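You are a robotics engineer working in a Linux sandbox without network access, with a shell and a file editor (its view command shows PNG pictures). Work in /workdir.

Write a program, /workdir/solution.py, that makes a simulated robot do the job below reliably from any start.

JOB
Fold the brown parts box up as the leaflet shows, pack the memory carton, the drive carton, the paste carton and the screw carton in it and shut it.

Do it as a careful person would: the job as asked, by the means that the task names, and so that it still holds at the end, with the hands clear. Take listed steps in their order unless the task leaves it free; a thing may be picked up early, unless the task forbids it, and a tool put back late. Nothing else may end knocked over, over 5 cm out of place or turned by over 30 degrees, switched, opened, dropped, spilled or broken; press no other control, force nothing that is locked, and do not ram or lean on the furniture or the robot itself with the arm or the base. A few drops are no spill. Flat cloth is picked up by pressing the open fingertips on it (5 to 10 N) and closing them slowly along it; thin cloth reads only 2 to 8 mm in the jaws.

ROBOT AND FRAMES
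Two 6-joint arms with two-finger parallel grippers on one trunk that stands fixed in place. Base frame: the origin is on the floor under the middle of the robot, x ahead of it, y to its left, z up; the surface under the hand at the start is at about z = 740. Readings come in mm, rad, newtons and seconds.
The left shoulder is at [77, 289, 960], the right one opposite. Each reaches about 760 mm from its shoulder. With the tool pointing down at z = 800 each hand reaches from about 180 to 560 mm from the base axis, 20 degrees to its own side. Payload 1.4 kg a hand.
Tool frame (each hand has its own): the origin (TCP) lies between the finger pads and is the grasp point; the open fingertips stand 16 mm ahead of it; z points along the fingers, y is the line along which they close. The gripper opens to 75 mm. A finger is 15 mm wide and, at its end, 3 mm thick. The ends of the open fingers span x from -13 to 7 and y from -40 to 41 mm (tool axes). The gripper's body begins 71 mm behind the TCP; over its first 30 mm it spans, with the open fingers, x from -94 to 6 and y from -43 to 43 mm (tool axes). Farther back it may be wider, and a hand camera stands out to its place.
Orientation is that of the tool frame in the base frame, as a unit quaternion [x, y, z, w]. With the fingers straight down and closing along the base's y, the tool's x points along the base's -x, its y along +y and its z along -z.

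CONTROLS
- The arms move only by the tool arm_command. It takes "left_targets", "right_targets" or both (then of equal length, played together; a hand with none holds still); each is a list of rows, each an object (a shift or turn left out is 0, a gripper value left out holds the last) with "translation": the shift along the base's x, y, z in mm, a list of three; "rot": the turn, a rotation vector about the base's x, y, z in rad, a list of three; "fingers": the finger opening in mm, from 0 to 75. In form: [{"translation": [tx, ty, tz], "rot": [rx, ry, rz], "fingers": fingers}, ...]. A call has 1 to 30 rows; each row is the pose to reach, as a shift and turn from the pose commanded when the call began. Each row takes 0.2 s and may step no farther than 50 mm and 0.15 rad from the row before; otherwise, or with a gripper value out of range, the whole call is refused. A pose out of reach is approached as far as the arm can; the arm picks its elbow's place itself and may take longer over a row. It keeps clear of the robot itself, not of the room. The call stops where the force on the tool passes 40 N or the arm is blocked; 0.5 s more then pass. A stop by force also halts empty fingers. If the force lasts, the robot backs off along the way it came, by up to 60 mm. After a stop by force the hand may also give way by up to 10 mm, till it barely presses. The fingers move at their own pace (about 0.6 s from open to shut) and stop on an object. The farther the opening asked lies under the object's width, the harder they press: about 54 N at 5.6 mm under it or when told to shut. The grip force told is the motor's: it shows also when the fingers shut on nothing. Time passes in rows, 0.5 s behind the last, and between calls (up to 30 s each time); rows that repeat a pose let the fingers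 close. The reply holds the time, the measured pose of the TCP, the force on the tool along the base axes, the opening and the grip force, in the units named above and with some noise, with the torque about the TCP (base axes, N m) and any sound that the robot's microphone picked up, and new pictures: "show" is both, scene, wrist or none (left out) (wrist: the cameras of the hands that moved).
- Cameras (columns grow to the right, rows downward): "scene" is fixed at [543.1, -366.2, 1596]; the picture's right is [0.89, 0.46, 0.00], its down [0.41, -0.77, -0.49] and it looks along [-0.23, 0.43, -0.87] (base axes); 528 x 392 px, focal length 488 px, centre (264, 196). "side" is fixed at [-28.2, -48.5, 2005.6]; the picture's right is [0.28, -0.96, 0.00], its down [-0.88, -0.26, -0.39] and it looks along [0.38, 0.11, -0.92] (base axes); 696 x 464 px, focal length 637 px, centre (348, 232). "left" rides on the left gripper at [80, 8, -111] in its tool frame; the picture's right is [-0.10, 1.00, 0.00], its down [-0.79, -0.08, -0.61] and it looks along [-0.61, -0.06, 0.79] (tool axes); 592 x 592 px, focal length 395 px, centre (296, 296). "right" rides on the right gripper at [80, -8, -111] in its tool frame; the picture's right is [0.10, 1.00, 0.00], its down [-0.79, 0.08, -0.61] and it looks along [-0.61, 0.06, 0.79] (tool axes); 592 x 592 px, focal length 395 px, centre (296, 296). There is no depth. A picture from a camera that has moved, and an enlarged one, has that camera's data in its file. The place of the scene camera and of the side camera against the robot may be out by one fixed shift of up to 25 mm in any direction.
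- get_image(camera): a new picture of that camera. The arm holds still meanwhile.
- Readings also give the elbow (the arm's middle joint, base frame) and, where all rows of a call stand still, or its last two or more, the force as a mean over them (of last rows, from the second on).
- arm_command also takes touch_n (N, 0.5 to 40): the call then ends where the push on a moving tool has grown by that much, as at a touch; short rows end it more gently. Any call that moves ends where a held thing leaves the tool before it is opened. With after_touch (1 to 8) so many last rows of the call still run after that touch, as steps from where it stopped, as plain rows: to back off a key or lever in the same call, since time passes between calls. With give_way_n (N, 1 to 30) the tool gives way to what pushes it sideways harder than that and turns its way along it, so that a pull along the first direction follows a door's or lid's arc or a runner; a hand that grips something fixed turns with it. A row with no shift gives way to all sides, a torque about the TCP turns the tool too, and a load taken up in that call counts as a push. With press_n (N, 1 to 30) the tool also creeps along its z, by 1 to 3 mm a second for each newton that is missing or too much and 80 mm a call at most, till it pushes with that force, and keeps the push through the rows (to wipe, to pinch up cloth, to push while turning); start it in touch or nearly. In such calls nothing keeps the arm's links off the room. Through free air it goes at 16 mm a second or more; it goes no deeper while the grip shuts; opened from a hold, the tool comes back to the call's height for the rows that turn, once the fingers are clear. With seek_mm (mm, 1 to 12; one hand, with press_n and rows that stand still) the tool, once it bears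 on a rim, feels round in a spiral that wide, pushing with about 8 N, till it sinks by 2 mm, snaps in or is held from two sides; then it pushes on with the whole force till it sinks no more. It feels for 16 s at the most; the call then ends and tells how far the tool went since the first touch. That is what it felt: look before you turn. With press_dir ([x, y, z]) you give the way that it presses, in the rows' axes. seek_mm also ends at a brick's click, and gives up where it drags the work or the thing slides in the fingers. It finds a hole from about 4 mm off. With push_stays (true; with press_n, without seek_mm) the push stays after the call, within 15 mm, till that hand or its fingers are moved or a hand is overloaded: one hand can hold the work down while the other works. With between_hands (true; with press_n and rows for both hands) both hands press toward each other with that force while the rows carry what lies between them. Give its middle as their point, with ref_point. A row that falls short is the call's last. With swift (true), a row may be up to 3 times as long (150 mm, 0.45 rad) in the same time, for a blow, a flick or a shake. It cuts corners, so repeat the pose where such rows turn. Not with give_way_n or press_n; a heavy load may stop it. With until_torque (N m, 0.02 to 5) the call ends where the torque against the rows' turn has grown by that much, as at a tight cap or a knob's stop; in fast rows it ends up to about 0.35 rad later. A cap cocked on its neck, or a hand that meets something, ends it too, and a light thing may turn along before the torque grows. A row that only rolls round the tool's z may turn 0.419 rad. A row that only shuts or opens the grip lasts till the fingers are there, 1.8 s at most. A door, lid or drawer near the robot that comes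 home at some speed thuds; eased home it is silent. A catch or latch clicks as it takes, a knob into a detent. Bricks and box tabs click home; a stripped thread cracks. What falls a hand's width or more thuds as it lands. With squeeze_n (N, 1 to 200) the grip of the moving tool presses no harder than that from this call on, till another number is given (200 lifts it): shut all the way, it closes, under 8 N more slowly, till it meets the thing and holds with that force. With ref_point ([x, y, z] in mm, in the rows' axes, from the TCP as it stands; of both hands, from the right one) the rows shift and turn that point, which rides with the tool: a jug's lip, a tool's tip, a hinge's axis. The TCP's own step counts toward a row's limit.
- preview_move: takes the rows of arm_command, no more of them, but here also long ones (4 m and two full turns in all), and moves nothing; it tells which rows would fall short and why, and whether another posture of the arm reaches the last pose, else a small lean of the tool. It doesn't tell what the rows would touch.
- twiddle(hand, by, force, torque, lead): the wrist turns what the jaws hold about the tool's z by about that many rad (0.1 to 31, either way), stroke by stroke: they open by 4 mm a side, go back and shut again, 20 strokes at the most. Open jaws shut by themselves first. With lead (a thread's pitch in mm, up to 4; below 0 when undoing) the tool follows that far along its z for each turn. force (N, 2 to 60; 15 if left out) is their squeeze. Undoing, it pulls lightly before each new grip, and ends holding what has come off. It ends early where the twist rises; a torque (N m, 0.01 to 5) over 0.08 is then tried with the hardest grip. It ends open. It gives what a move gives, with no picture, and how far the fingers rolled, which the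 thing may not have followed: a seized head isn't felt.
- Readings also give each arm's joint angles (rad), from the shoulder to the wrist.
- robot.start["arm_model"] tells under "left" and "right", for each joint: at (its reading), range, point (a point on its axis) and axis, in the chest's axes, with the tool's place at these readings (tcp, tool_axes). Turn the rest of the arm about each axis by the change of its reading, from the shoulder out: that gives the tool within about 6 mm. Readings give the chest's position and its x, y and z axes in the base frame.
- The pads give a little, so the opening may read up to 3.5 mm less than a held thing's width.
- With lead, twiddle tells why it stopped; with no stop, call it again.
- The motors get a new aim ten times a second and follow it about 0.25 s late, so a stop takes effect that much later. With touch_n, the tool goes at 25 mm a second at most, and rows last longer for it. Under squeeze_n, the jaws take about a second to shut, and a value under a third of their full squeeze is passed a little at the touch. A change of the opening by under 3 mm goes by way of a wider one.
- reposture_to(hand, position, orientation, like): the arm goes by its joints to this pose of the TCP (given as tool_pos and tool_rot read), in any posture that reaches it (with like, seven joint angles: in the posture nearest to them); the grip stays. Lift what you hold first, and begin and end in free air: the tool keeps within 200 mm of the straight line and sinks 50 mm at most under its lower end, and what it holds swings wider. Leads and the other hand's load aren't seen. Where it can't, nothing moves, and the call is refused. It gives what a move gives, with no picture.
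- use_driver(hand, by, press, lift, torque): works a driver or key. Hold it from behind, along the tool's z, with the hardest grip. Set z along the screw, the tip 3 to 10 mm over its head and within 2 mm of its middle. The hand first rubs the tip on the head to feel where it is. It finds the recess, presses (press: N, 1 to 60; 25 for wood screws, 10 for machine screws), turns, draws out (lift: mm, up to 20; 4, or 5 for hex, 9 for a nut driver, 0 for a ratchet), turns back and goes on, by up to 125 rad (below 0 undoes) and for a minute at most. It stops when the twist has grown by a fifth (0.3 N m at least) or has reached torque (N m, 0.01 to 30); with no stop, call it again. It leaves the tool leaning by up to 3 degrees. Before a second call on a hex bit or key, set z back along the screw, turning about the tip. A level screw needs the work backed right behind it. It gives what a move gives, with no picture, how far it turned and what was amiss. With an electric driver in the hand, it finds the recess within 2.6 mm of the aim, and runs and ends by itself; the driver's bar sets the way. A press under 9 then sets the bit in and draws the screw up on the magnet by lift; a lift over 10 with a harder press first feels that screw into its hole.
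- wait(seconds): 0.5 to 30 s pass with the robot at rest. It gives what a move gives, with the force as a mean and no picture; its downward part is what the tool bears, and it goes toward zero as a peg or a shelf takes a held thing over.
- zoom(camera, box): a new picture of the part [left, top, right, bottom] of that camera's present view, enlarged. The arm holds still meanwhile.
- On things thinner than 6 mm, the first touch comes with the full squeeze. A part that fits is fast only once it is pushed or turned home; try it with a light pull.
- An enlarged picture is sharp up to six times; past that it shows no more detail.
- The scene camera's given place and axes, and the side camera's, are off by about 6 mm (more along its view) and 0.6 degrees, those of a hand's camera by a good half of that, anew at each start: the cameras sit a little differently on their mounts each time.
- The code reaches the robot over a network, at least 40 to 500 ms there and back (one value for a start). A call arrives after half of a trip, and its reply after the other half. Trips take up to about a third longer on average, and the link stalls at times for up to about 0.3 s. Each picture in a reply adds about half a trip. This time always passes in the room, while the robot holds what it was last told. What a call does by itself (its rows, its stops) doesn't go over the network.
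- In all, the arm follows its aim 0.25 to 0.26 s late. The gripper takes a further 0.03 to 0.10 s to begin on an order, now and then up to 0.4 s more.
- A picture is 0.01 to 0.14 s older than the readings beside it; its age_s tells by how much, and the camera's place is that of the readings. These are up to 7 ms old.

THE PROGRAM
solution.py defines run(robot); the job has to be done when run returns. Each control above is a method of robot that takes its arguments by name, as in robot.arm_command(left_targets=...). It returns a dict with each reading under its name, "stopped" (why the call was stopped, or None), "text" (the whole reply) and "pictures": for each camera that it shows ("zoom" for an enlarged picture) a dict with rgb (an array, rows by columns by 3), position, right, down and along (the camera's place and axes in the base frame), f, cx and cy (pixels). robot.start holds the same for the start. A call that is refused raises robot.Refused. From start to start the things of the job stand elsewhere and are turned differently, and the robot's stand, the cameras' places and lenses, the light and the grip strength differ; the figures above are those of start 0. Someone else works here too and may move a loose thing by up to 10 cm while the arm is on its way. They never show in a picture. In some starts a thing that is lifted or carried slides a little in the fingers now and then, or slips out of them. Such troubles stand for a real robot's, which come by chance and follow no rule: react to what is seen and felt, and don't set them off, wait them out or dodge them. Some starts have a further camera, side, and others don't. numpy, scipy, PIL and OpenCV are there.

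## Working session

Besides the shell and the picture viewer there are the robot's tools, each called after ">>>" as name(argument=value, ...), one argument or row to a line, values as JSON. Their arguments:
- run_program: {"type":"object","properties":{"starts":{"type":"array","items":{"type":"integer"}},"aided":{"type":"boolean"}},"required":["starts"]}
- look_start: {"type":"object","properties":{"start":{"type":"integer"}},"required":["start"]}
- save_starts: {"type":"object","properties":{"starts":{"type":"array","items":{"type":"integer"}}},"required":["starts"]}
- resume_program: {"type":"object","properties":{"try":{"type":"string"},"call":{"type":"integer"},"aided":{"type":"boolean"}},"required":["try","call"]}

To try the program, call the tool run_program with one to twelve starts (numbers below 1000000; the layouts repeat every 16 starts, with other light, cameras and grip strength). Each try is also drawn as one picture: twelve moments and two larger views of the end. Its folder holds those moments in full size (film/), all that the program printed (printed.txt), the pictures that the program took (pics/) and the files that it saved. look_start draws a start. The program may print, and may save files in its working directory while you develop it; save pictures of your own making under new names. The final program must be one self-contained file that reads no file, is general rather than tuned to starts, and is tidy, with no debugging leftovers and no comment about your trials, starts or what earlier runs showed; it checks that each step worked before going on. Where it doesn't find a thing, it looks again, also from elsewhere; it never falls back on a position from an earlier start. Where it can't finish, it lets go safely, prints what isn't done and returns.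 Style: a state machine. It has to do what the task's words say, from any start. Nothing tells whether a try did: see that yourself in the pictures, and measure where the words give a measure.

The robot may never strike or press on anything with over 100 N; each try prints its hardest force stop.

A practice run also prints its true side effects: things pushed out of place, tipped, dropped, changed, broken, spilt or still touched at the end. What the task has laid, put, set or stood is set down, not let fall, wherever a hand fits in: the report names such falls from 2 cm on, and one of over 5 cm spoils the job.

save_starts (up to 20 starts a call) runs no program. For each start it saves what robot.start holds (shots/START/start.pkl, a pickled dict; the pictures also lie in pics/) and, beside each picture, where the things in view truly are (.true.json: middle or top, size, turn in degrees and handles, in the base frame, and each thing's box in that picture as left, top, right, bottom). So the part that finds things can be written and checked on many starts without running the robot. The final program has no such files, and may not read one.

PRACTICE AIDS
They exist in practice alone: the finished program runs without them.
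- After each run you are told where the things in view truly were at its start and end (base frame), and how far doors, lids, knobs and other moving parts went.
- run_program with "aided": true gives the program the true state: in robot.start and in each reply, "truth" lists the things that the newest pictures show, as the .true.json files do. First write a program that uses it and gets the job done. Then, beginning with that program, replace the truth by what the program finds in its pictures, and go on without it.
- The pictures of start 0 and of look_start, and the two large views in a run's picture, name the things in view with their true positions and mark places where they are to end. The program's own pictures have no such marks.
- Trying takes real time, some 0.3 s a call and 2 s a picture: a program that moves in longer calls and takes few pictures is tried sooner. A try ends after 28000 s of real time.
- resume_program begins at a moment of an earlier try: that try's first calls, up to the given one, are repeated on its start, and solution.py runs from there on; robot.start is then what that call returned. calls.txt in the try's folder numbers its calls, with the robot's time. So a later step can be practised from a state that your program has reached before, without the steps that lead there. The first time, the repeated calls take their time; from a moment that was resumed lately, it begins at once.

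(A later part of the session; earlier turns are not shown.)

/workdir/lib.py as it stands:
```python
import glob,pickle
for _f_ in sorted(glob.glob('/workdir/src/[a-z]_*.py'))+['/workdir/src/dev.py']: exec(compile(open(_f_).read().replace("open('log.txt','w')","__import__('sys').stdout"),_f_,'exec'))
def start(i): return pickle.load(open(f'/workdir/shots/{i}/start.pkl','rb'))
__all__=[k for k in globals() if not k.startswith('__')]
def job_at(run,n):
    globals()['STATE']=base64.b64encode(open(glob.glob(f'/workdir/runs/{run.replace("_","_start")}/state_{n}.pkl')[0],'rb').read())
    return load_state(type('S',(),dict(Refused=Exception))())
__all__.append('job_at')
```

```bash
cd /workdir && cat src/a_*.py src/b_*.py src/c_*.py
```

```text
"""Fold the brown parts box, pack the four cartons in it and shut it.

Lengths are in mm and angles in degrees, except joint angles and rotation vectors (rad).
A pose is a 4 x 4 matrix. "World" is the base frame with the table top at z = TABLE_Z.
"""
import math
import re
from collections import deque, namedtuple
from contextlib import contextmanager, suppress
from copy import copy
from functools import lru_cache, partial
from itertools import combinations, islice, product

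import cv2
import numpy as np
from scipy.spatial import cKDTree
from scipy.spatial.transform import Rotation

TABLE_Z = 740.0
TIP = 16.0  # the fingertips stand this far ahead of the TCP
FINGERTIPS = (0.0, 0.0, TIP)
FULL_GRIP = 200
HANDS = ("left", "right")
OTHER = {"left": "right", "right": "left"}
X, Y, Z = np.eye(3)
DOWN = np.diag([-1.0, 1.0, -1.0])


class Trouble(Exception):
    """A step could not be done or did not have its effect."""


# ---------------------------------------------------------------- geometry

def vec(*values):
    return np.array(values, float)


def unit(v):
    v = np.asarray(v, float)
    return v / (np.linalg.norm(v, axis=-1, keepdims=True) + 1e-12)


def sind(angle):
    return np.sin(np.radians(angle))


def cosd(angle):
    return np.cos(np.radians(angle))


def shift_between(place, other):
    """The change of x, y and yaw from one place to another, for a thing that looks the same turned by half a turn."""
    return vec(*(other - place)[:2], (other[2] - place[2] + 90) % 180 - 90)


def from_rotvec(v):
    return cv2.Rodrigues(np.array(v, float))[0]


def to_rotvec(rot):
    return Rotation.from_matrix(rot).as_rotvec()


def angle_of(m):
    return math.degrees(math.acos(max(-1.0, min(1.0, (np.trace(m[:3, :3]) - 1) / 2))))


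def turn(axis, angle):
    return from_rotvec(unit(axis) * np.radians(angle))


def pose(position=(0, 0, 0), rot=np.eye(3)):
    m = np.eye(4)
    m[:3, :3] = rot
    m[:3, 3] = position
    return m


def inverse(m):
    return pose(-m[:3, :3].T @ m[:3, 3], m[:3, :3].T)


def apply(m, points):
    return np.asarray(points, float) @ m[:3, :3].T + m[:3, 3]


def about(point, rot):
    """The pose that turns space by rot about a point."""
    point = np.asarray(point, float)
    return pose(point - rot @ point, rot)


def nudge(six):
    """A pose from a shift and a rotation vector in degrees."""
    return pose(six[:3], from_rotvec(np.radians(six[3:6])))


def six_of(m):
    return np.r_[m[:3, 3], np.degrees(cv2.Rodrigues(m[:3, :3])[0].ravel())]


def on_table(x, y, yaw):
    return pose((x, y, TABLE_Z), turn(Z, yaw))


def heading(v):
    return float(np.degrees(np.arctan2(v[1], v[0])))


def level(angle):
    """The level unit vector of a heading."""
    return vec(cosd(angle), sind(angle), 0)


def blend(a, b, share):
    rot = from_rotvec(share * to_rotvec(b[:3, :3] @ a[:3, :3].T)) @ a[:3, :3]
    return pose(a[:3, 3] + share * (b[:3, 3] - a[:3, 3]), rot)


def attitude(yaw, lean=0.0, toward=0.0):
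    """Fingers down, turned by yaw, then leant so that they point toward a heading."""
    return turn(vec(sind(toward), -cosd(toward), 0), lean) @ turn(Z, yaw) @ DOWN


def astride(outward, camera, lean=0.0, inward=0.0):
    """Fingers that close along the heading outward, with the camera to its left (1) or right (-1).

    They point toward the camera's side by lean, and against the heading by inward.
    """
    return turn(level(outward + 90), inward) @ attitude(outward - 90 * camera, lean, outward + 90 * camera)


def tip_at(point, rot, spot=FINGERTIPS):
    """The tool pose that puts a spot of the tool (by default the fingertips) on a point."""
    return pose(np.asarray(point, float) - rot @ np.asarray(spot, float), rot)


def block(xs, ys, zs):
    return np.array([(x, y, z) for x in xs for y in ys for z in zs], float)


def first(candidates):
    return next(filter(None, candidates), None)


def jacobian(function, x, step=0.01):
    value = function(x)
    return value, np.array([(function(x + step * e) - value) / step for e in np.eye(len(x))]).T


# ---------------------------------------------------------------- arms

class Arm:
    """Kinematics of one arm, and how its true pose differs from the one that it reads."""

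    JOINTS = [0, 1, 3, 4, 5, 6]
    # Spread of the errors: joint offsets, base shift, camera mount, sag under the arm's weight.
    SPREAD = vec(0.7, 0.7, 0.7, 3, 3, 3, 20, 20, 12, 3, 3, 6, 0.4, 0.4, 0.4, 0.5, 0.5, 0.5)
    STIFFNESS = vec(350, 400, 330, 13, 13.5, 9)  # of the joints, N m / rad
    SHOULDER, UPPER, FORE, CRANK, WRIST = 20.0, 264.0, 252.3, 0.2402, 73.9
    HAND = vec(44.0, 0.0, 166.3)  # the TCP as seen from the middle of the wrist
    WALL = 412.0  # the wrist goes no farther left than this, where the room's wall may be near

    def __init__(self, side, start):
        model = start["arm_model"][side]
        points = np.array(model["point"]) + start["chest position"]
        self.side = side
        self.base = np.round(vec(*points[0, :2], points[1, 2]))
        self.limits = np.array(model["range"])[self.JOINTS]
        self.errors = np.zeros(len(self.SPREAD))
        self.note(start)
        self.home = self.commanded = self.reading
        self.opening = self.width
        self.unsure = False  # a call that is cut short leaves the commanded pose a little in doubt
        self.mount = inverse(self.reading) @ camera_pose(start["pictures"][side])

    def note(self, reply):
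        side = self.side
        self.reading = pose(reply[side + "_tool_pos"],
                            Rotation.from_quat(reply[side + "_tool_rot"]).as_matrix())
        self.force = np.array(reply[side + "_force"])
        self.width = reply[side + "_grip_width"]
        self.posture = list(reply[side + "_joint angles"])

    def skeleton(self, q):
        """The places of shoulder, elbow, wrist pitch and wrist, and the tool's pose."""
        out = vec(math.cos(q[0]), -math.sin(q[0]), 0)
        across = vec(-out[1], out[0], 0)
        pitch = q[1] + q[2] + q[3]
        points = [self.base + self.SHOULDER * out]
        for length, angle in ((self.UPPER, q[1]), (self.FORE, q[1] + q[2] - self.CRANK), (self.WRIST, pitch)):
            link = math.sin(angle) * out + math.cos(angle) * Z
            points.append(points[-1] + length * link)
        x = math.cos(pitch) * out - math.sin(pitch) * Z
        y = math.sin(q[4]) * across + math.cos(q[4]) * link
        z = math.sin(q[4]) * link - math.cos(q[4]) * across
        rot = np.array([math.cos(q[5]) * x - math.sin(q[5]) * y, math.sin(q[5]) * x + math.cos(q[5]) * y, z]).T
        return np.array(points), pose(points[-1] + rot @ self.HAND, rot)

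    def forward(self, q):
        return self.skeleton(q)[1]

    def joints(self, tool):
        """Joint angles for a tool pose; beyond its reach the arm is stretched out."""
        x, _, z = tool[:3, :3].T
        wrist = apply(tool, -self.HAND) - self.base
        out = unit(wrist * (1, 1, 0))
        pitch = math.atan2(z @ out, z[2]) % (2 * np.pi)
        ahead = wrist @ out - self.SHOULDER - self.WRIST * math.sin(pitch)
        up = wrist[2] - self.WRIST * math.cos(pitch)
        bend = (ahead ** 2 + up ** 2 - self.UPPER ** 2 - self.FORE ** 2) / (2 * self.UPPER * self.FORE)
        bend = math.acos(max(-1.0, min(1.0, bend)))
        lift = math.atan2(ahead, up) - math.atan2(self.FORE * math.sin(bend),
                                                  self.UPPER + self.FORE * math.cos(bend))
        unrolled = math.cos(pitch) * out - math.sin(pitch) * Z
        return vec(-math.atan2(out[1], out[0]), lift, bend + self.CRANK, pitch - lift - bend - self.CRANK,
                   math.acos(max(-1.0, min(1.0, z[0] * out[1] - z[1] * out[0]))),
                   math.atan2(tool[:3, 1] @ unrolled, x @ unrolled))

    def offsets(self, q, errors):
        hand = (self.WRIST + 36 * math.sin(q[4])) * math.sin(q[1] + q[2] + q[3])
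        fore = hand + self.FORE * math.sin(q[1] + q[2] - self.CRANK)
        levers = vec((fore + self.UPPER * math.sin(q[1])) / 400, fore / 300, hand / 150)
        return np.radians(errors[:6] + vec(0, *(errors[15:18] * levers), 0, 0))

    def true_pose(self, q, errors=None):
        """Where the tool truly is when the joints read q."""
        errors = self.errors if errors is None else errors
        return pose(errors[6:9]) @ self.forward(q + self.offsets(q, errors))

    def joints_for(self, target):
        """The joint readings that put the tool at a true pose."""
        q = self.joints(pose(-self.errors[6:9]) @ target)
        return q - self.offsets(q - np.radians(self.errors[:6]), self.errors)

    def room(self, target):
        """How far the joints stay from their ends at a true pose; below 0 it is out of reach."""
        read = self.joints_for(target)
        both = np.array([read, read + self.offsets(read, self.errors)])
        return min((both - self.limits[:, 0]).min(), (self.limits[:, 1] - both).min(), both[:, 2].min() - 0.42,
                   (self.WALL - apply(target, -self.HAND)[1]) / 200)

    def slopes(self, q, spot):
        """How a spot of the tool moves with each joint."""
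        return jacobian(lambda angles: apply(self.forward(angles), spot), q + self.offsets(q, self.errors), 1e-4)[1]

    def pushing(self, target, force, spot=FINGERTIPS):
        """The pose to ask for so that a spot of the tool, held up at target, pushes with a force."""
        q = self.joints_for(target)
        return self.true_pose(q + np.asarray(force, float) @ self.slopes(q, spot) / 1000 / self.STIFFNESS)

    @property
    def actual(self):
        return self.true_pose(self.joints(self.reading))

    @property
    def aim(self):
        return self.true_pose(self.joints(self.commanded))


class Rig:
    """Moves the hands through true poses and takes the pictures."""

    def __init__(self, robot):
        self.robot = robot
        self.arms = {side: Arm(side, robot.start) for side in HANDS}
        self.scene = robot.start["pictures"]["scene"]
        self.clicks = 0

    def rows(self, ways, step, swing):
        """Cut ways into rows of (pose as read, opening). A waypoint is a pose, an opening or both."""
        arms = self.arms
        now = {side: (arms[side].aim, arms[side].opening) for side in ways}
        rows = {side: [] for side in ways}
        for index in range(max(map(len, ways.values()))):
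            goals, count = {}, 1
            for side, way in ways.items():
                target, opening = now[side]
                point = way[index] if index < len(way) else ()
                for item in point if isinstance(point, tuple) else (point,):
                    if np.ndim(item):
                        target = item
                    else:
                        opening = float(item)
                goals[side] = target, opening
                change = inverse(now[side][0]) @ target
                count = max(count, np.linalg.norm(change[:3, 3]) / step, angle_of(change) / swing)
            count = math.ceil(count - 1e-6)
            for side, (target, opening) in goals.items():
                for k in range(1, count + 1):
                    between = blend(now[side][0], target, k / count)
                    if arms[side].room(between) < min(0.0, arms[side].room(now[side][0]) - 1e-3):
                        raise Trouble(f"the {side} hand can't reach {np.round(target[:3, 3])}")
                    rows[side].append((arms[side].forward(arms[side].joints_for(between)), opening))
            now = goals
        return rows

    def move(self, ways, step=35.0, swing=7.5, rest=0, laden=False, **options):
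        """Play the hands' ways together, and repeat the last row rest times.

        Card that springs off a finger ends a call as if a load were lost; unless the hand is
        laden, the move then goes on.
        """
        rows = self.rows(ways, step, swing)
        rows = {side: way + way[-1:] * rest for side, way in rows.items()}
        left = len(next(iter(rows.values())))
        standing = {side: (arm.commanded, arm.opening) for side, arm in self.arms.items()}
        while left:
            played, slipped = self.send({side: way[-left:][:30] for side, way in rows.items()}, options)
            left -= played
            if slipped and laden:
                raise Trouble("the load left the fingers")
            if slipped:
                left = max(left, 1)
                rows = {side: rows.get(side, [standing[side]] * left) for side in HANDS}

    def send(self, rows, options):
        """One call. Returns how many rows were played, and whether something left the fingers."""
        call = dict(options)
        for side, way in rows.items():
            origin = self.arms[side].commanded
            if any(opening != self.arms[side].opening for _, opening in way):
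                call.setdefault("squeeze_n", FULL_GRIP)
            call[side + "_targets"] = [
                {"translation": (target[:3, 3] - origin[:3, 3]).tolist(),
                 "rot": to_rotvec(target[:3, :3] @ origin[:3, :3].T).tolist(),
                 "fingers": float(np.clip(opening, 0, 75))} for target, opening in way]
        reply = self.robot.arm_command(**call)
        self.clicks += reply["text"].count("click")
        slip = re.search(r"row (\d+).*left the tool", reply["text"])
        whole = not reply["stopped"] and "out of reach" not in reply["text"]
        for side, arm in self.arms.items():
            before = arm.reading
            arm.note(reply)
            if side in rows:
                arm.commanded, arm.opening = rows[side][-1]
            if reply["stopped"] or (side in rows and not whole):
                arm.commanded, arm.unsure = arm.reading if side in rows else before, True
        if not (whole or slip):
            raise Trouble(f"a move of the {' and '.join(rows)} hand was cut short")
        return min(len(way), int(slip[1]) if slip else 30), bool(slip)

    def settle(self, side):
        """In free air, make the commanded pose known again by naming it outright."""
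        arm = self.arms[side]
        reply = self.robot.reposture_to(hand=side, position=arm.commanded[:3, 3].tolist(), like=arm.posture,
                                        orientation=Rotation.from_matrix(arm.commanded[:3, :3]).as_quat().tolist())
        arm.note(reply)
        arm.unsure = False

    def wait(self, seconds):
        reply = self.robot.wait(seconds=seconds)
        for arm in self.arms.values():
            arm.note(reply)

    def lift(self, side, height):
        """Ease off and go straight up from where the hand has got to."""
        now = self.arms[side].actual
        self.move({side: [now, self.raised(side, now, height)]}, step=12)

    def raised(self, side, low, height):
        """A pose that much higher, leant outward as far as the arm needs to reach it."""
        arm, high = self.arms[side], pose(height * Z) @ low
        axis = np.cross(high[:3, 3] - arm.base, Z)
        for lean in sorted(range(-24, 40, 3), key=abs):
            leant = about(apply(high, FINGERTIPS), turn(axis, lean)) @ high
            if arm.room(leant) >= np.clip(arm.room(low), 0.01, 0.05):
                return leant
        return high

    def swing_way(self, side, begin, end):
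        """Poses from one to another with the joints turning evenly, the tips no lower than the ends."""
        arm = self.arms[side]
        ends = arm.joints_for(begin), arm.joints_for(end)
        lowest = min(apply(begin, FINGERTIPS)[2], apply(end, FINGERTIPS)[2])
        for count in range(1, 90):
            way = [arm.true_pose(q) for q in np.linspace(*ends, count + 1)]
            changes = [inverse(a) @ b for a, b in zip(way, way[1:])]
            if all(np.linalg.norm(c[:3, 3]) < 33 and angle_of(c) < 7.4 for c in changes):
                break
        raised = [pose(Z * max(0.0, lowest - apply(p, FINGERTIPS)[2])) @ p for p in way]
        return [a if arm.room(a) >= 0 else b for a, b in zip(raised, way)][1:]

    def travel(self, side, target, opening=None, height=75.0):
        """Rise to a height over the table, cross over and come down to a pose in free air."""
        arm = self.arms[side]
        begin, end = (self.raised(side, low, max(0.0, TABLE_Z + height - apply(low, FINGERTIPS)[2]))
                      for low in (arm.aim, target))
        opening = arm.opening if opening is None else opening
        way = [begin] + [(p, opening) for p in self.swing_way(side, begin, end)] + [target]
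        self.move({side: way})

    def hand_view(self, side):
        arm = self.arms[side]
        picture = self.robot.get_image(camera=side)["pictures"][side]
        arm.reading = camera_pose(picture) @ inverse(arm.mount)
        view = View(picture, arm.actual @ arm.mount @ nudge(arm.errors[9:15]), side)
        view.hide_robot(self.arms)
        return view

    def scene_view(self, centre, size):
        """An enlarged part of the scene camera's picture, size high around a point."""
        where, whole = camera_pose(self.scene), vec(*self.scene["rgb"].shape[1::-1])
        pixel, depth = View(self.scene, where).project(centre)
        half = whole / 2 * min(1.0, size * self.scene["f"] / depth / whole[1])
        pixel = np.clip(pixel, half, whole - half)
        box = [int(round(v)) for v in (*(pixel - half), *(pixel + half))]
        view = View(self.robot.zoom(camera="scene", box=box)["pictures"]["zoom"], where)
        view.hide_robot(self.arms)
        return view


# ---------------------------------------------------------------- pictures

def camera_pose(picture):
    axes = np.c_[picture["right"], picture["down"], picture["along"]]
    return pose(picture["position"], Rotation.from_matrix(axes).as_matrix())


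def gripper_solids(width):
    """Convex pieces of a gripper in its tool frame; the last two are its motor and its camera."""
    sections = ((16, -5, 3), (-8, -28, 7), (-36, -56, 18), (-48, -94, 23), (-62, -94, 23))
    solids = []
    for sign in (-1, 1):
        rings = [block((back, 6.5), (sign * width / 2, sign * (width / 2 + thick)), (z,))
                 for z, back, thick in sections]
        solids += [np.r_[a, b] for a, b in zip(rings, rings[1:])]
    reach = max(43, width / 2 + 23)
    return solids + [block((-94, 6), (-reach, reach), (-66, -57)), block((-94, 6), (-43, 43), (-82, -62)),
                     block((-74, -15), (-29, 29), (-185, -82)), block((-15, 100), (-20, 20), (-130, -100))]


class View:
    """A picture with the true pose of its camera."""

    def __init__(self, picture, where, side=None):
        self.rgb = picture["rgb"]
        self.pose = where
        self.side = side
        self.f = picture["f"]
        self.centre = vec(picture["cx"], picture["cy"]) - 0.5
        self.smooth = cv2.GaussianBlur(self.rgb.astype(np.float32), (0, 0), 0.7)
        red, _, blue = cv2.split(self.smooth)
        self.brown = (red - blue) / (red + blue + 20)
        self.clear = np.ones(self.rgb.shape[:2], np.uint8)

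    def project(self, points):
        """Pixels and depths of world points."""
        return self.project_local(apply(inverse(self.pose), points))

    def project_local(self, points):
        depth = points[..., 2]
        return self.centre + self.f * points[..., :2] / np.maximum(depth, 5.0)[..., None], depth

    def on_level(self, pixels, z):
        """The world points at height z that these pixels show."""
        pixels = (np.asarray(pixels, float) - self.centre) / self.f
        rays = np.concatenate([pixels, np.ones_like(pixels[..., :1])], -1) @ self.pose[:3, :3].T
        return self.pose[:3, 3] + rays * ((z - self.pose[2, 3]) / np.minimum(rays[..., 2:], -1e-3))

    def hide_robot(self, arms):
        """Mark the pixels that the arms cover."""
        for side, arm in arms.items():
            own, tool = side == self.side, arm.actual
            solids = [apply(tool, solid) for solid in gripper_solids(arm.width)]
            if own:
                solids = solids[:-2]
            else:
                joints = arm.skeleton(arm.joints(tool))[0]
                ball = block((-32, 32), (-32, 32), (-32, 32))
                solids += [np.r_[a + ball, b + ball] for a, b in zip(joints, joints[1:])]
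            for solid in solids:
                pixels, depth = self.project(solid)
                if (depth > 15).sum() > 2:
                    hull = cv2.convexHull(np.clip(pixels[depth > 15], -9000, 9000).astype(np.int32))
                    cv2.fillConvexPoly(self.clear, hull, 0)
                    rim = (4 if own else 8) * self.f / max(depth.mean(), 100)
                    cv2.polylines(self.clear, [hull], True, 0, int(rim) + 1)

    @staticmethod
    def sample(image, pixels, border=cv2.BORDER_REPLICATE):
        grid = np.asarray(pixels, np.float32)
        flat = grid.reshape(len(grid), -1, 2)
        values = cv2.remap(image, flat[..., 0], flat[..., 1], cv2.INTER_LINEAR, borderMode=border)
        return values.reshape(grid.shape[:-1] + image.shape[2:])

    def shows(self, points):
        pixels, depth = self.project(points)
        return (depth > 25) & (self.sample(self.clear, pixels, cv2.BORDER_CONSTANT) > 0)

    def from_above(self, image, xs, ys, z):
        """An image laid out on a level grid (rows along y), and where the grid is in view."""
        grid = np.stack([*np.meshgrid(xs, ys), np.full((len(ys), len(xs)), z)], -1)
        return self.sample(image, self.project(grid)[0]), self.shows(grid)
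```

```bash
cd /workdir && cat src/[a-z]_*.py > solution.py && cp solution.py good_080.py && cp -r src src_080 && OMP_NUM_THREADS=1 timeout 500 python3 dry.py "[((430,150,0),3)]" | tail -20; awk 'length>120' solution.py | wc -l; python3 -m pyflakes solution.py 2>&1 | head; wc -l solution.py
```

```text
20
python3.13: No module named pyflakes
2179 solution.py
```

```bash
cd /workdir && cat src/j_*.py src/g_*.py
```

```text
# ---------------------------------------------------------------- the job

# A state acts, and looks at the panels that it works on, until its goal is reached or its tries are used up.
State = namedtuple("State", "goal reached act tries panels", defaults=[()])


class Job:
    """The state machine."""

    def __init__(self, robot):
        self.rig, self.box, self.table = Rig(robot), Box(), Table()
        self.cartons = [Carton("memory carton", "green", (76, 38, 18), (28, 25, 0)),
                        Carton("drive carton", "blue", (60, 36, 18), (-40, 29, 90)),
                        Carton("paste carton", "orange", (72, 26, 20), (-28, -27, 0)),
                        Carton("screw carton", "white", (46, 34, 20), (42, -27, 90))]
        self.eyes = Eyes(self.rig, self.box, self.table, self.cartons)
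        self.folder = Folder(self.rig, self.box, self.eyes)
        self.packer = Packer(self.rig, self.box, self.table, self.cartons, self.eyes)
        self.mishaps = Trouble, robot.Refused
        self.done = set()  # the acts whose effect doesn't show, once they have been carried through
        self.current = 0

    def states(self):
        box, folder, packer = self.box, self.folder, self.packer

        def bend(goal, name, least, act, tries):
            ears = [other for other, panel in PANELS.items() if panel[0] == name and "ear" in other]
            return State(f"{goal} the {name}", lambda: box.angles[name] >= least, partial(act, name), tries, [name] + ears)

        def once(goal, act, check=lambda: True, panels=()):
            def noted():
                act()
                self.done.add(act.__name__)

            return State(goal, lambda: act.__name__ in self.done and check(), noted, 4, panels)

        def pack(carton):
            return State(f"pack the {carton.name}", carton.is_packed, partial(packer.pack, carton), 14)

        sides, wings = ["left side", "right side"], ["left lid wing", "right lid wing"]
        return [
            once("find the things", self.survey),
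            State("clear room for folding", lambda: not packer.blocking(), packer.clear, 12),
            State("lay the blank straight", box.is_at_bench, folder.bring_to_bench, 8),
            once("measure the hands against the blank", self.calibrate),
            *(bend("loosen", name, 5, folder.pry, 12) for name in ["wall top"] + sides),
            *(bend("raise", name, 84, folder.raise_panel, 6) for name in sides),
            *(bend("fold in", f"{side} {end} ear", least, folder.fold_ear, 4)
              for end, least in (("back", 78), ("front", 85)) for side in HANDS),
            State("raise the front wall", self.front_wall_is_ready, folder.raise_front_wall, 6, ["front wall"] + sides),
            State("roll in the inner wall", self.front_wall_is_rolled, folder.roll_front_wall, 4, ["front wall"]),
            State("lock the tabs", self.tabs_are_locked, folder.lock_tabs, 5, ["front wall"]),
            State("bring the lid into reach", lambda: box.bench[1] == PACK_Y and box.is_at_bench(), self.change_bench, 5),
            *(bend("loosen", name, 5, folder.pry, 12) for name in wings + ["lid flap"]),
            *(bend("crease", name, 90, folder.raise_panel, 6) for name in wings),
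            bend("crease", "lid flap", 45, folder.raise_panel, 6),
            State("raise the back wall", lambda: box.angles["back wall"] >= 34 and box.gape < 135, folder.raise_back_wall,
                  5, ["back wall"]),
            once("crease the back wall", folder.crease_back_wall, lambda: box.gape < 125, ["back wall"]),
            once("find the cartons", self.find_cartons),
            *map(pack, self.cartons),
            once("see that all is in", packer.check_contents, lambda: all(map(Carton.is_packed, self.cartons))),
            State("shut the lid", lambda: box.gape < 5, folder.shut, 4, ["back wall", "lid flap"]),
        ]

    def survey(self):
        """Find the blank, the cartons and the table's edge, and choose where to fold."""
        self.eyes.find_blank()
        self.eyes.calibrate(5, needs_fingers=False)
        self.eyes.find_lost_cartons()
        bench = vec(np.clip(self.table.edge + 145, 385, 436), FOLD_Y, 0)
        farthest = tip_at((123, 50, 30), astride(0, 1, CREASES["right side"].lean, 6))
        while self.rig.arms["left"].room(on_table(*bench) @ farthest) < 0.05 and bench[0] > 385:
            bench[0] -= 2
        self.box.bench = bench

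    def calibrate(self):
        self.eyes.calibrate(7, needs_fingers=self.folder.tries < 2)

    def find_cartons(self):
        for carton in self.cartons:
            carton.former.clear()
        self.eyes.survey()
        self.eyes.find_lost_cartons()

    def change_bench(self):
        self.box.bench[1] = PACK_Y
        self.folder.bring_to_bench()

    def front_wall_is_ready(self):
        angles = self.box.angles
        return angles["front wall"] >= 18 and min(angles["left side"], angles["right side"]) >= 84.5

    def front_wall_is_rolled(self):
        return self.box.angles["front wall"] > 80 and (self.box.curl > 120 or self.rig.clicks > 0)

    def tabs_are_locked(self):
        if self.rig.clicks >= 2 and self.front_wall_is_rolled():
            self.box.lock()
        return self.box.locked

    def let_go(self):
        """Open whatever grips, ease off and rise."""
        for side in HANDS[::-1]:
            arm = self.rig.arms[side]
            with suppress(*self.mishaps):
                if arm.width > arm.opening + 1.5:
                    self.rig.move({side: [(arm.actual, min(75, arm.width + 12))]}, rest=2)
                if arm.actual[2, 3] < TABLE_Z + 130:
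                    self.rig.lift(side, 15)

    def guarded(self, state, action):
        """Do something. If it goes wrong, say so and let go."""
        try:
            action()
        except self.mishaps as mishap:
            print(f"While trying to {state.goal}: {mishap}")
            self.let_go()
            return False
        return True

    def attempt(self, state):
        """Act, and look at what came of it. Returns whether the look could be had."""
        astray = "calibrate" in self.done and not self.box.is_at_bench(2.2)
        self.guarded(state, self.folder.bring_to_bench if astray else state.act)
        return self.box.bench is None or any(self.guarded(state, partial(self.eyes.look, state.panels)) for _ in range(3))

    def run(self):
        states = self.states()
        while self.current < len(states):
            state, tries = states[self.current], 0
            while not state.reached():
                self.folder.tries = tries
                if tries == state.tries or not self.attempt(state):
                    print("Not done: " + ", ".join(state.goal for state in states[self.current:]))
                    return
                tries += 1
            self.current += 1
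        print("The box is folded, packed and shut.")


def run(robot):
    Job(robot).run()
# ---------------------------------------------------------------- looking

def view_pose(target, toward, tilt, distance):
    """A tool pose whose camera sees a point, clear of the fingers, along a heading and tilt."""
    sight = level(toward) * sind(tilt) - Z * cosd(tilt)
    return tip_at(target - distance * sight, attitude(toward, tilt - 20, toward), (80, 0, -111))


class Eyes:
    """Finds the arms' errors, and keeps track of the box."""

    # Places over the flat blank, and attitudes, from which each hand looks at it.
    STATIONS = {
        "left": (((-90, 20, 200), (0, 0, 0)), ((-20, 30, 150), (-70, 0, 0)), ((0, -50, 110), (-20, 25, -60)),
                 ((-40, 60, 150), (50, 0, 0)), ((10, 90, 110), (10, 25, 20)), ((0, -40, 70), (-60, 10, 180)),
                 ((-70, -40, 70), (-80, 15, -90))),
        "right": (((-70, -100, 150), (30, 15, 60)), ((0, -130, 110), (90, 15, 90)), ((-30, -60, 110), (0, 30, 70)),
                  ((20, -60, 120), (60, 35, 50)), ((-20, -140, 80), (70, 15, 20)), ((30, -110, 80), (140, 25, 70))),
    }
    LOOKOUTS = {"left": view_pose(vec(415, 160, TABLE_Z), -42, 37, 420),
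                "right": view_pose(vec(415, 130, TABLE_Z), 68, 52, 500)}

    SURVEY = ((400, -220), (400, -50), (590, -30), (610, -210))  # together, views of these show all cartons

    def __init__(self, rig, box, table, cartons):
        self.rig, self.box, self.table, self.cartons = rig, box, table, cartons
        # For the lookouts and the scene camera, the true pose relative to the supposed one.
        self.fixes = {side: np.eye(4) for side in HANDS}
        self.fit = None  # of the last look

    def is_retired(self, side):
        return np.abs(self.rig.arms[side].aim - self.LOOKOUTS[side]).max() < 3

    def retire(self, side):
        """Bring a hand to its lookout, which is out of the other hand's way."""
        if not self.is_retired(side):
            self.rig.travel(side, self.LOOKOUTS[side], 0, self.box.clearance(side))
        if self.rig.arms[side].unsure:
            self.rig.settle(side)

    def stations(self, side, count):
        """That many poses over the flat blank, each drawn toward the lookout as far as the arm needs."""
        for point, angles in self.STATIONS[side][:count]:
            station = self.box.pose @ tip_at(point, attitude(*angles))
            if side == "right":
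                station[1, 3] -= max(0.0, self.box.place[1] - FOLD_Y - 10)
            nearer = (blend(station, self.LOOKOUTS[side], share) for share in np.arange(0, 0.7, 0.1))
            yield from [tool for tool in nearer if self.rig.arms[side].room(tool) > 0.03][:1]

    def calibrate(self, count, needs_fingers):
        """Look at the flat blank from that many stations a hand, and from the lookouts."""
        rig, box = self.rig, self.box
        sightings, fingers = [], []
        former_place, former_errors = box.place, [arm.errors for arm in rig.arms.values()]

        def sight(side, search):
            view, arm = rig.hand_view(side), rig.arms[side]
            guess = match_blank(view, box.place, 70, box.place[2] + np.arange(-10, 11, 2))[1:] if search else box.place
            seen, weight, agreeing = sight_blank(view, on_table(*guess))
            if agreeing > 80:
                sightings.append((side, arm.joints(arm.reading), seen, weight))
            box.place, misfits = calibrate(rig.arms, sightings, fingers, box.place)
            return view, agreeing > 80 and misfits[-1] < 6 and (misfits < 6).sum() > max(1.6 * count, len(misfits) - 3)

        for side, arm in rig.arms.items():
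            views = []
            for station in self.stations(side, count):
                rig.travel(side, station, 75)
                views.append(sight(side, len(views) < 2)[0])
            rays = sight_fingers(arm, views)
            if rays is not None:
                fingers.append((side, arm.width, rays))
            self.retire(side)
            sight(side, False)
        if not sight("left", False)[1] or needs_fingers and len(fingers) < 2:
            box.place = former_place
            for arm, errors in zip(rig.arms.values(), former_errors):
                arm.errors = errors
            raise Trouble("the views of the blank don't agree")
        self.fix_watchers()

    def watch(self, camera):
        """A view of the box from a hand at its lookout, or from the scene camera."""
        rig = self.rig
        view = rig.hand_view(camera) if camera in HANDS else rig.scene_view(apply(self.box.pose, (0, 50, 0)), 420)
        view.pose = view.pose @ self.fixes.get(camera, np.eye(4))
        return view

    def fix_watchers(self):
        """Make the lookouts and the scene camera agree about the flat blank."""
        box, self.fixes = self.box, {side: np.eye(4) for side in HANDS}
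        for camera, shift, swing in (("left", 2, 0.5), ("right", 2, 0.5), ("scene", 15, 0.8)):
            view = self.watch(camera)
            guess = match_blank(view, box.place, 4 * shift, box.place[2] + vec(-2, 0, 2))[1:]
            seen, weight, agreeing = sight_blank(view, on_table(*guess))
            if agreeing > 80 or camera in HANDS:
                sureness, prior = weight.T @ weight, np.diag(np.repeat((shift, swing), 3) ** -2.0)
                gap = six_of(inverse(view.pose) @ box.pose @ inverse(seen))
                self.fixes[camera] = nudge(np.linalg.solve(sureness + prior, sureness @ gap))

    def find_blank(self):
        for side in HANDS[::-1]:
            self.retire(side)
        self.box.place = vec(*match_blank(self.rig.hand_view("left"), (430, 200), 200, range(-45, 46, 3))[1:])

    def look(self, worked=()):
        """Clear the hands away and find the box anew, after some of its panels were worked on."""
        for side in HANDS[::-1]:
            self.retire(side)
        views = [self.watch(camera) for camera in self.fixes]
        fit = BoxFit(self.box, self.table, views).run(worked)
        if fit.quality < 0.65 * (self.fit.quality if self.fit else 0.3):
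            fit = max(fit, BoxFit(self.box, self.table, views).run(worked, 120, 30), key=lambda other: other.quality)
        if fit.quality < 0.15:
            raise Trouble("the box can't be made out")
        self.box.place, self.box.angles, self.fit = fit.place, dict(fit.angles), fit
        for carton in self.cartons:
            carton.follow_box(self.box)

    def confirm_box(self, side):
        """Make sure, with a hand that has stayed at its lookout, that the box is where it was last seen."""
        if self.is_retired(side) and not self.fit.still_holds(HANDS.index(side), self.watch(side)):
            raise Trouble("the box has been moved")

    def view_of(self, place, beyond=0):
        """Look down at a place on the table with the right hand, as steeply as it can."""
        arm, target = self.rig.arms["right"], vec(*place[:2], TABLE_Z)
        toward = heading(target - arm.base)
        stations = (view_pose(target + beyond * level(toward), toward, tilt, 380) for tilt in range(22, 70, 2))
        station = next((station for station in stations if arm.room(station) > 0.1), self.LOOKOUTS["right"])
        self.rig.travel("right", station, 0, self.box.clearance("right"))
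        return self.rig.hand_view("right")

    def spot(self, carton, place, view=None):
        """Look for a carton near a place: in a view, if one is given, and then from above."""
        view, more = copy(view or self.view_of(place, 30)), view is not None
        view.pose = pose(-CARD * Z * self.box.has(place)) @ view.pose
        found = carton.find([view], place, 130)
        carton.note_box(self.box)
        return found or more and self.spot(carton, place)

    def survey(self, aside=(0, 0)):
        """Look the table over for the cartons that aren't packed, and for free room."""
        views = [self.view_of(place) for place in [*np.add(self.SURVEY, aside), self.box.place[:2].clip(None, (450, 80))]]
        for carton in self.cartons:
            if not carton.is_packed():
                carton.find(views, vec(510, -80, 0), 310)
                carton.note_box(self.box)
        known = [carton.corners(carton.pose) for carton in self.cartons if carton.place is not None]
        self.table.chart(views, known + [apply(self.box.pose, corners) for corners in self.box.corners().values()])

    def find_lost_cartons(self):
        """If any carton's place is unknown, look for it, and again from other places."""
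        for aside in ((0, 0), (-50, -60), (45, 70), None):
            lost = [carton.name for carton in self.cartons if carton.place is None]
            if lost and aside is None:
                raise Trouble(f"the {' and the '.join(lost)} can't be seen")
            if lost:
                self.survey(aside)
```

```bash
cd /workdir && cat dry.py | head -80; awk 'length>120{print FILENAME":"FNR": "length}' src/[a-z]_*.py
```

```text
"""dry run of the folding moves on a kinematic mock: reach errors and small arm gaps"""
from lib import *
import sys,traceback,os
GAPS=int(os.environ.get('GAPS',0)); ERR=pickle.load(open('errors.pkl','rb'))
class Mock:
    Refused=Exception; rig=None; n=0; tag=''; worst={}
    def reply(s,**kw):
        r={'clock':0,'stopped':None,'text':'clock'}; s.n+=1; s.sq=kw.get('squeeze_n',getattr(s,'sq',0))
        P={h:[(pose(a.commanded[:3,3]+t['translation'],from_rotvec(t['rot'])@a.commanded[:3,:3]),t['fingers']) for t in kw.get(h+'_targets',[])] or [(a.commanded,a.opening)] for h,a in s.rig.arms.items()}
        n=max(map(len,P.values())); W=s.worst.setdefault(s.tag,[(999,),9,999,0])
        for k in (list(range(0,n,2))+[n-1])*GAPS:
            S=[]
            for h,a in s.rig.arms.items():
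                p,w=P[h][min(k,len(P[h])-1)]; S.append(_solids(a,a.joints(p),w)); W[1]=min(W[1],round(a.room(a.true_pose(a.joints(p))),3)); W[2]=min(W[2],round(min(v[:,2].min() for q,v in S[-1].items() if q[0]!='f')-740))
            W[0]=min(W[0],_gap(*S))
        W[3]+=n
        for h in HANDS:
            c,w=P[h][-1]; r.update({h+'_tool_pos':c[:3,3],h+'_tool_rot':Rotation.from_matrix(c[:3,:3]).as_quat(),h+'_force':[0,0,0],h+'_grip_width':w+(10 if kw.get('squeeze_n')==14 else s.held if s.sq==25 else 0),h+'_grip_force':0,h+'_joint angles':[0]*7})
        return r
    arm_command=zoom=wait=get_image=reply
def go(place,seed):
    m=Mock(); m.worst={}; m.start=start(4); rig=m.rig=Rig(m); box=Box(); eyes=Eyes(rig,box,None,[]); eyes.confirm_box=lambda s:0; f=Folder(rig,box,eyes); box.place=vec(*place)
    if seed is not None:
        for h,a in rig.arms.items(): a.errors=ERR[seed][h]
    def do(tag,act,**ang):
        m.tag=tag
        try: act(); eyes.retire('right'); eyes.retire('left')
        except Trouble as e: print(place,seed,tag,str(e)[-16:],[x.lineno for x in traceback.extract_tb(e.__traceback__) if 'fold' in x.filename]); eyes.retire('right'); eyes.retire('left')
        box.angles.update({k.replace('_',' '):v for k,v in ang.items()})
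    do('start',lambda:0); box.place=vec(504,292,-20); box.bench=vec(*place); do('slide',f.bring_to_bench); do('turn',f.bring_to_bench); box.place=vec(*place[:2],20); do('turn2',f.bring_to_bench); box.place=vec(*place)
    for n in ('wall top','left side','right side'): do('pry '+n,lambda:f.pry(n),**{n:10})
    for n in ('left side','right side'): do(n,lambda:f.raise_panel(n),**{n:80})
    for n in ('left back ear','right back ear','left front ear','right front ear'): do(n,lambda:f.fold_ear(n),**{n:90})
    do('FW',f.raise_front_wall,front_wall=27); do('roll',f.roll_front_wall,front_wall=90,wall_top=81,inner_wall=98)
    do('carry',lambda:f.carry((place[0],50,0)))
    for n in ('left lid wing','right lid wing','lid flap'): do('pry '+n,lambda:f.pry(n),**{n:10})
    for n in ('left lid wing','right lid wing','lid flap'): do(n,lambda:f.raise_panel(n),**{n:58 if 'flap' in n else 96})
    do('lift',f.raise_back_wall,back_wall=28); do('BW',f.raise_back_wall); do('BW2',f.crease_back_wall); do('shut',f.shut); do('press',f.shut)
    if GAPS: print(place,seed,'calls',m.n,'rows',sum(w[3] for w in m.worst.values()))
    for t,w in m.worst.items():
        if w[0][0]<42 or w[1]<0.03: print('   ',t,w[0],'room',w[1],'low',w[2])
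if __name__=='__main__':
    for p,s in eval(sys.argv[1]) if len(sys.argv)>1 else (((395,160,0),0),((435,160,0),0)): go(p,s)
src/d_box.py:143: 125
src/e_fit.py:61: 121
src/f_table.py:118: 125
src/g_eyes.py:144: 122
src/h_fold.py:243: 125
src/h_fold.py:273: 122
src/h_fold.py:355: 122
src/h_fold.py:394: 124
src/h_fold.py:395: 125
src/i_pack.py:62: 121
src/i_pack.py:74: 123
src/i_pack.py:86: 130
src/i_pack.py:161: 122
src/i_pack.py:173: 129
src/i_pack.py:184: 123
src/i_pack.py:206: 124
src/j_job.py:28: 123
src/j_job.py:53: 122
src/j_job.py:57: 122
src/j_job.py:126: 122
```

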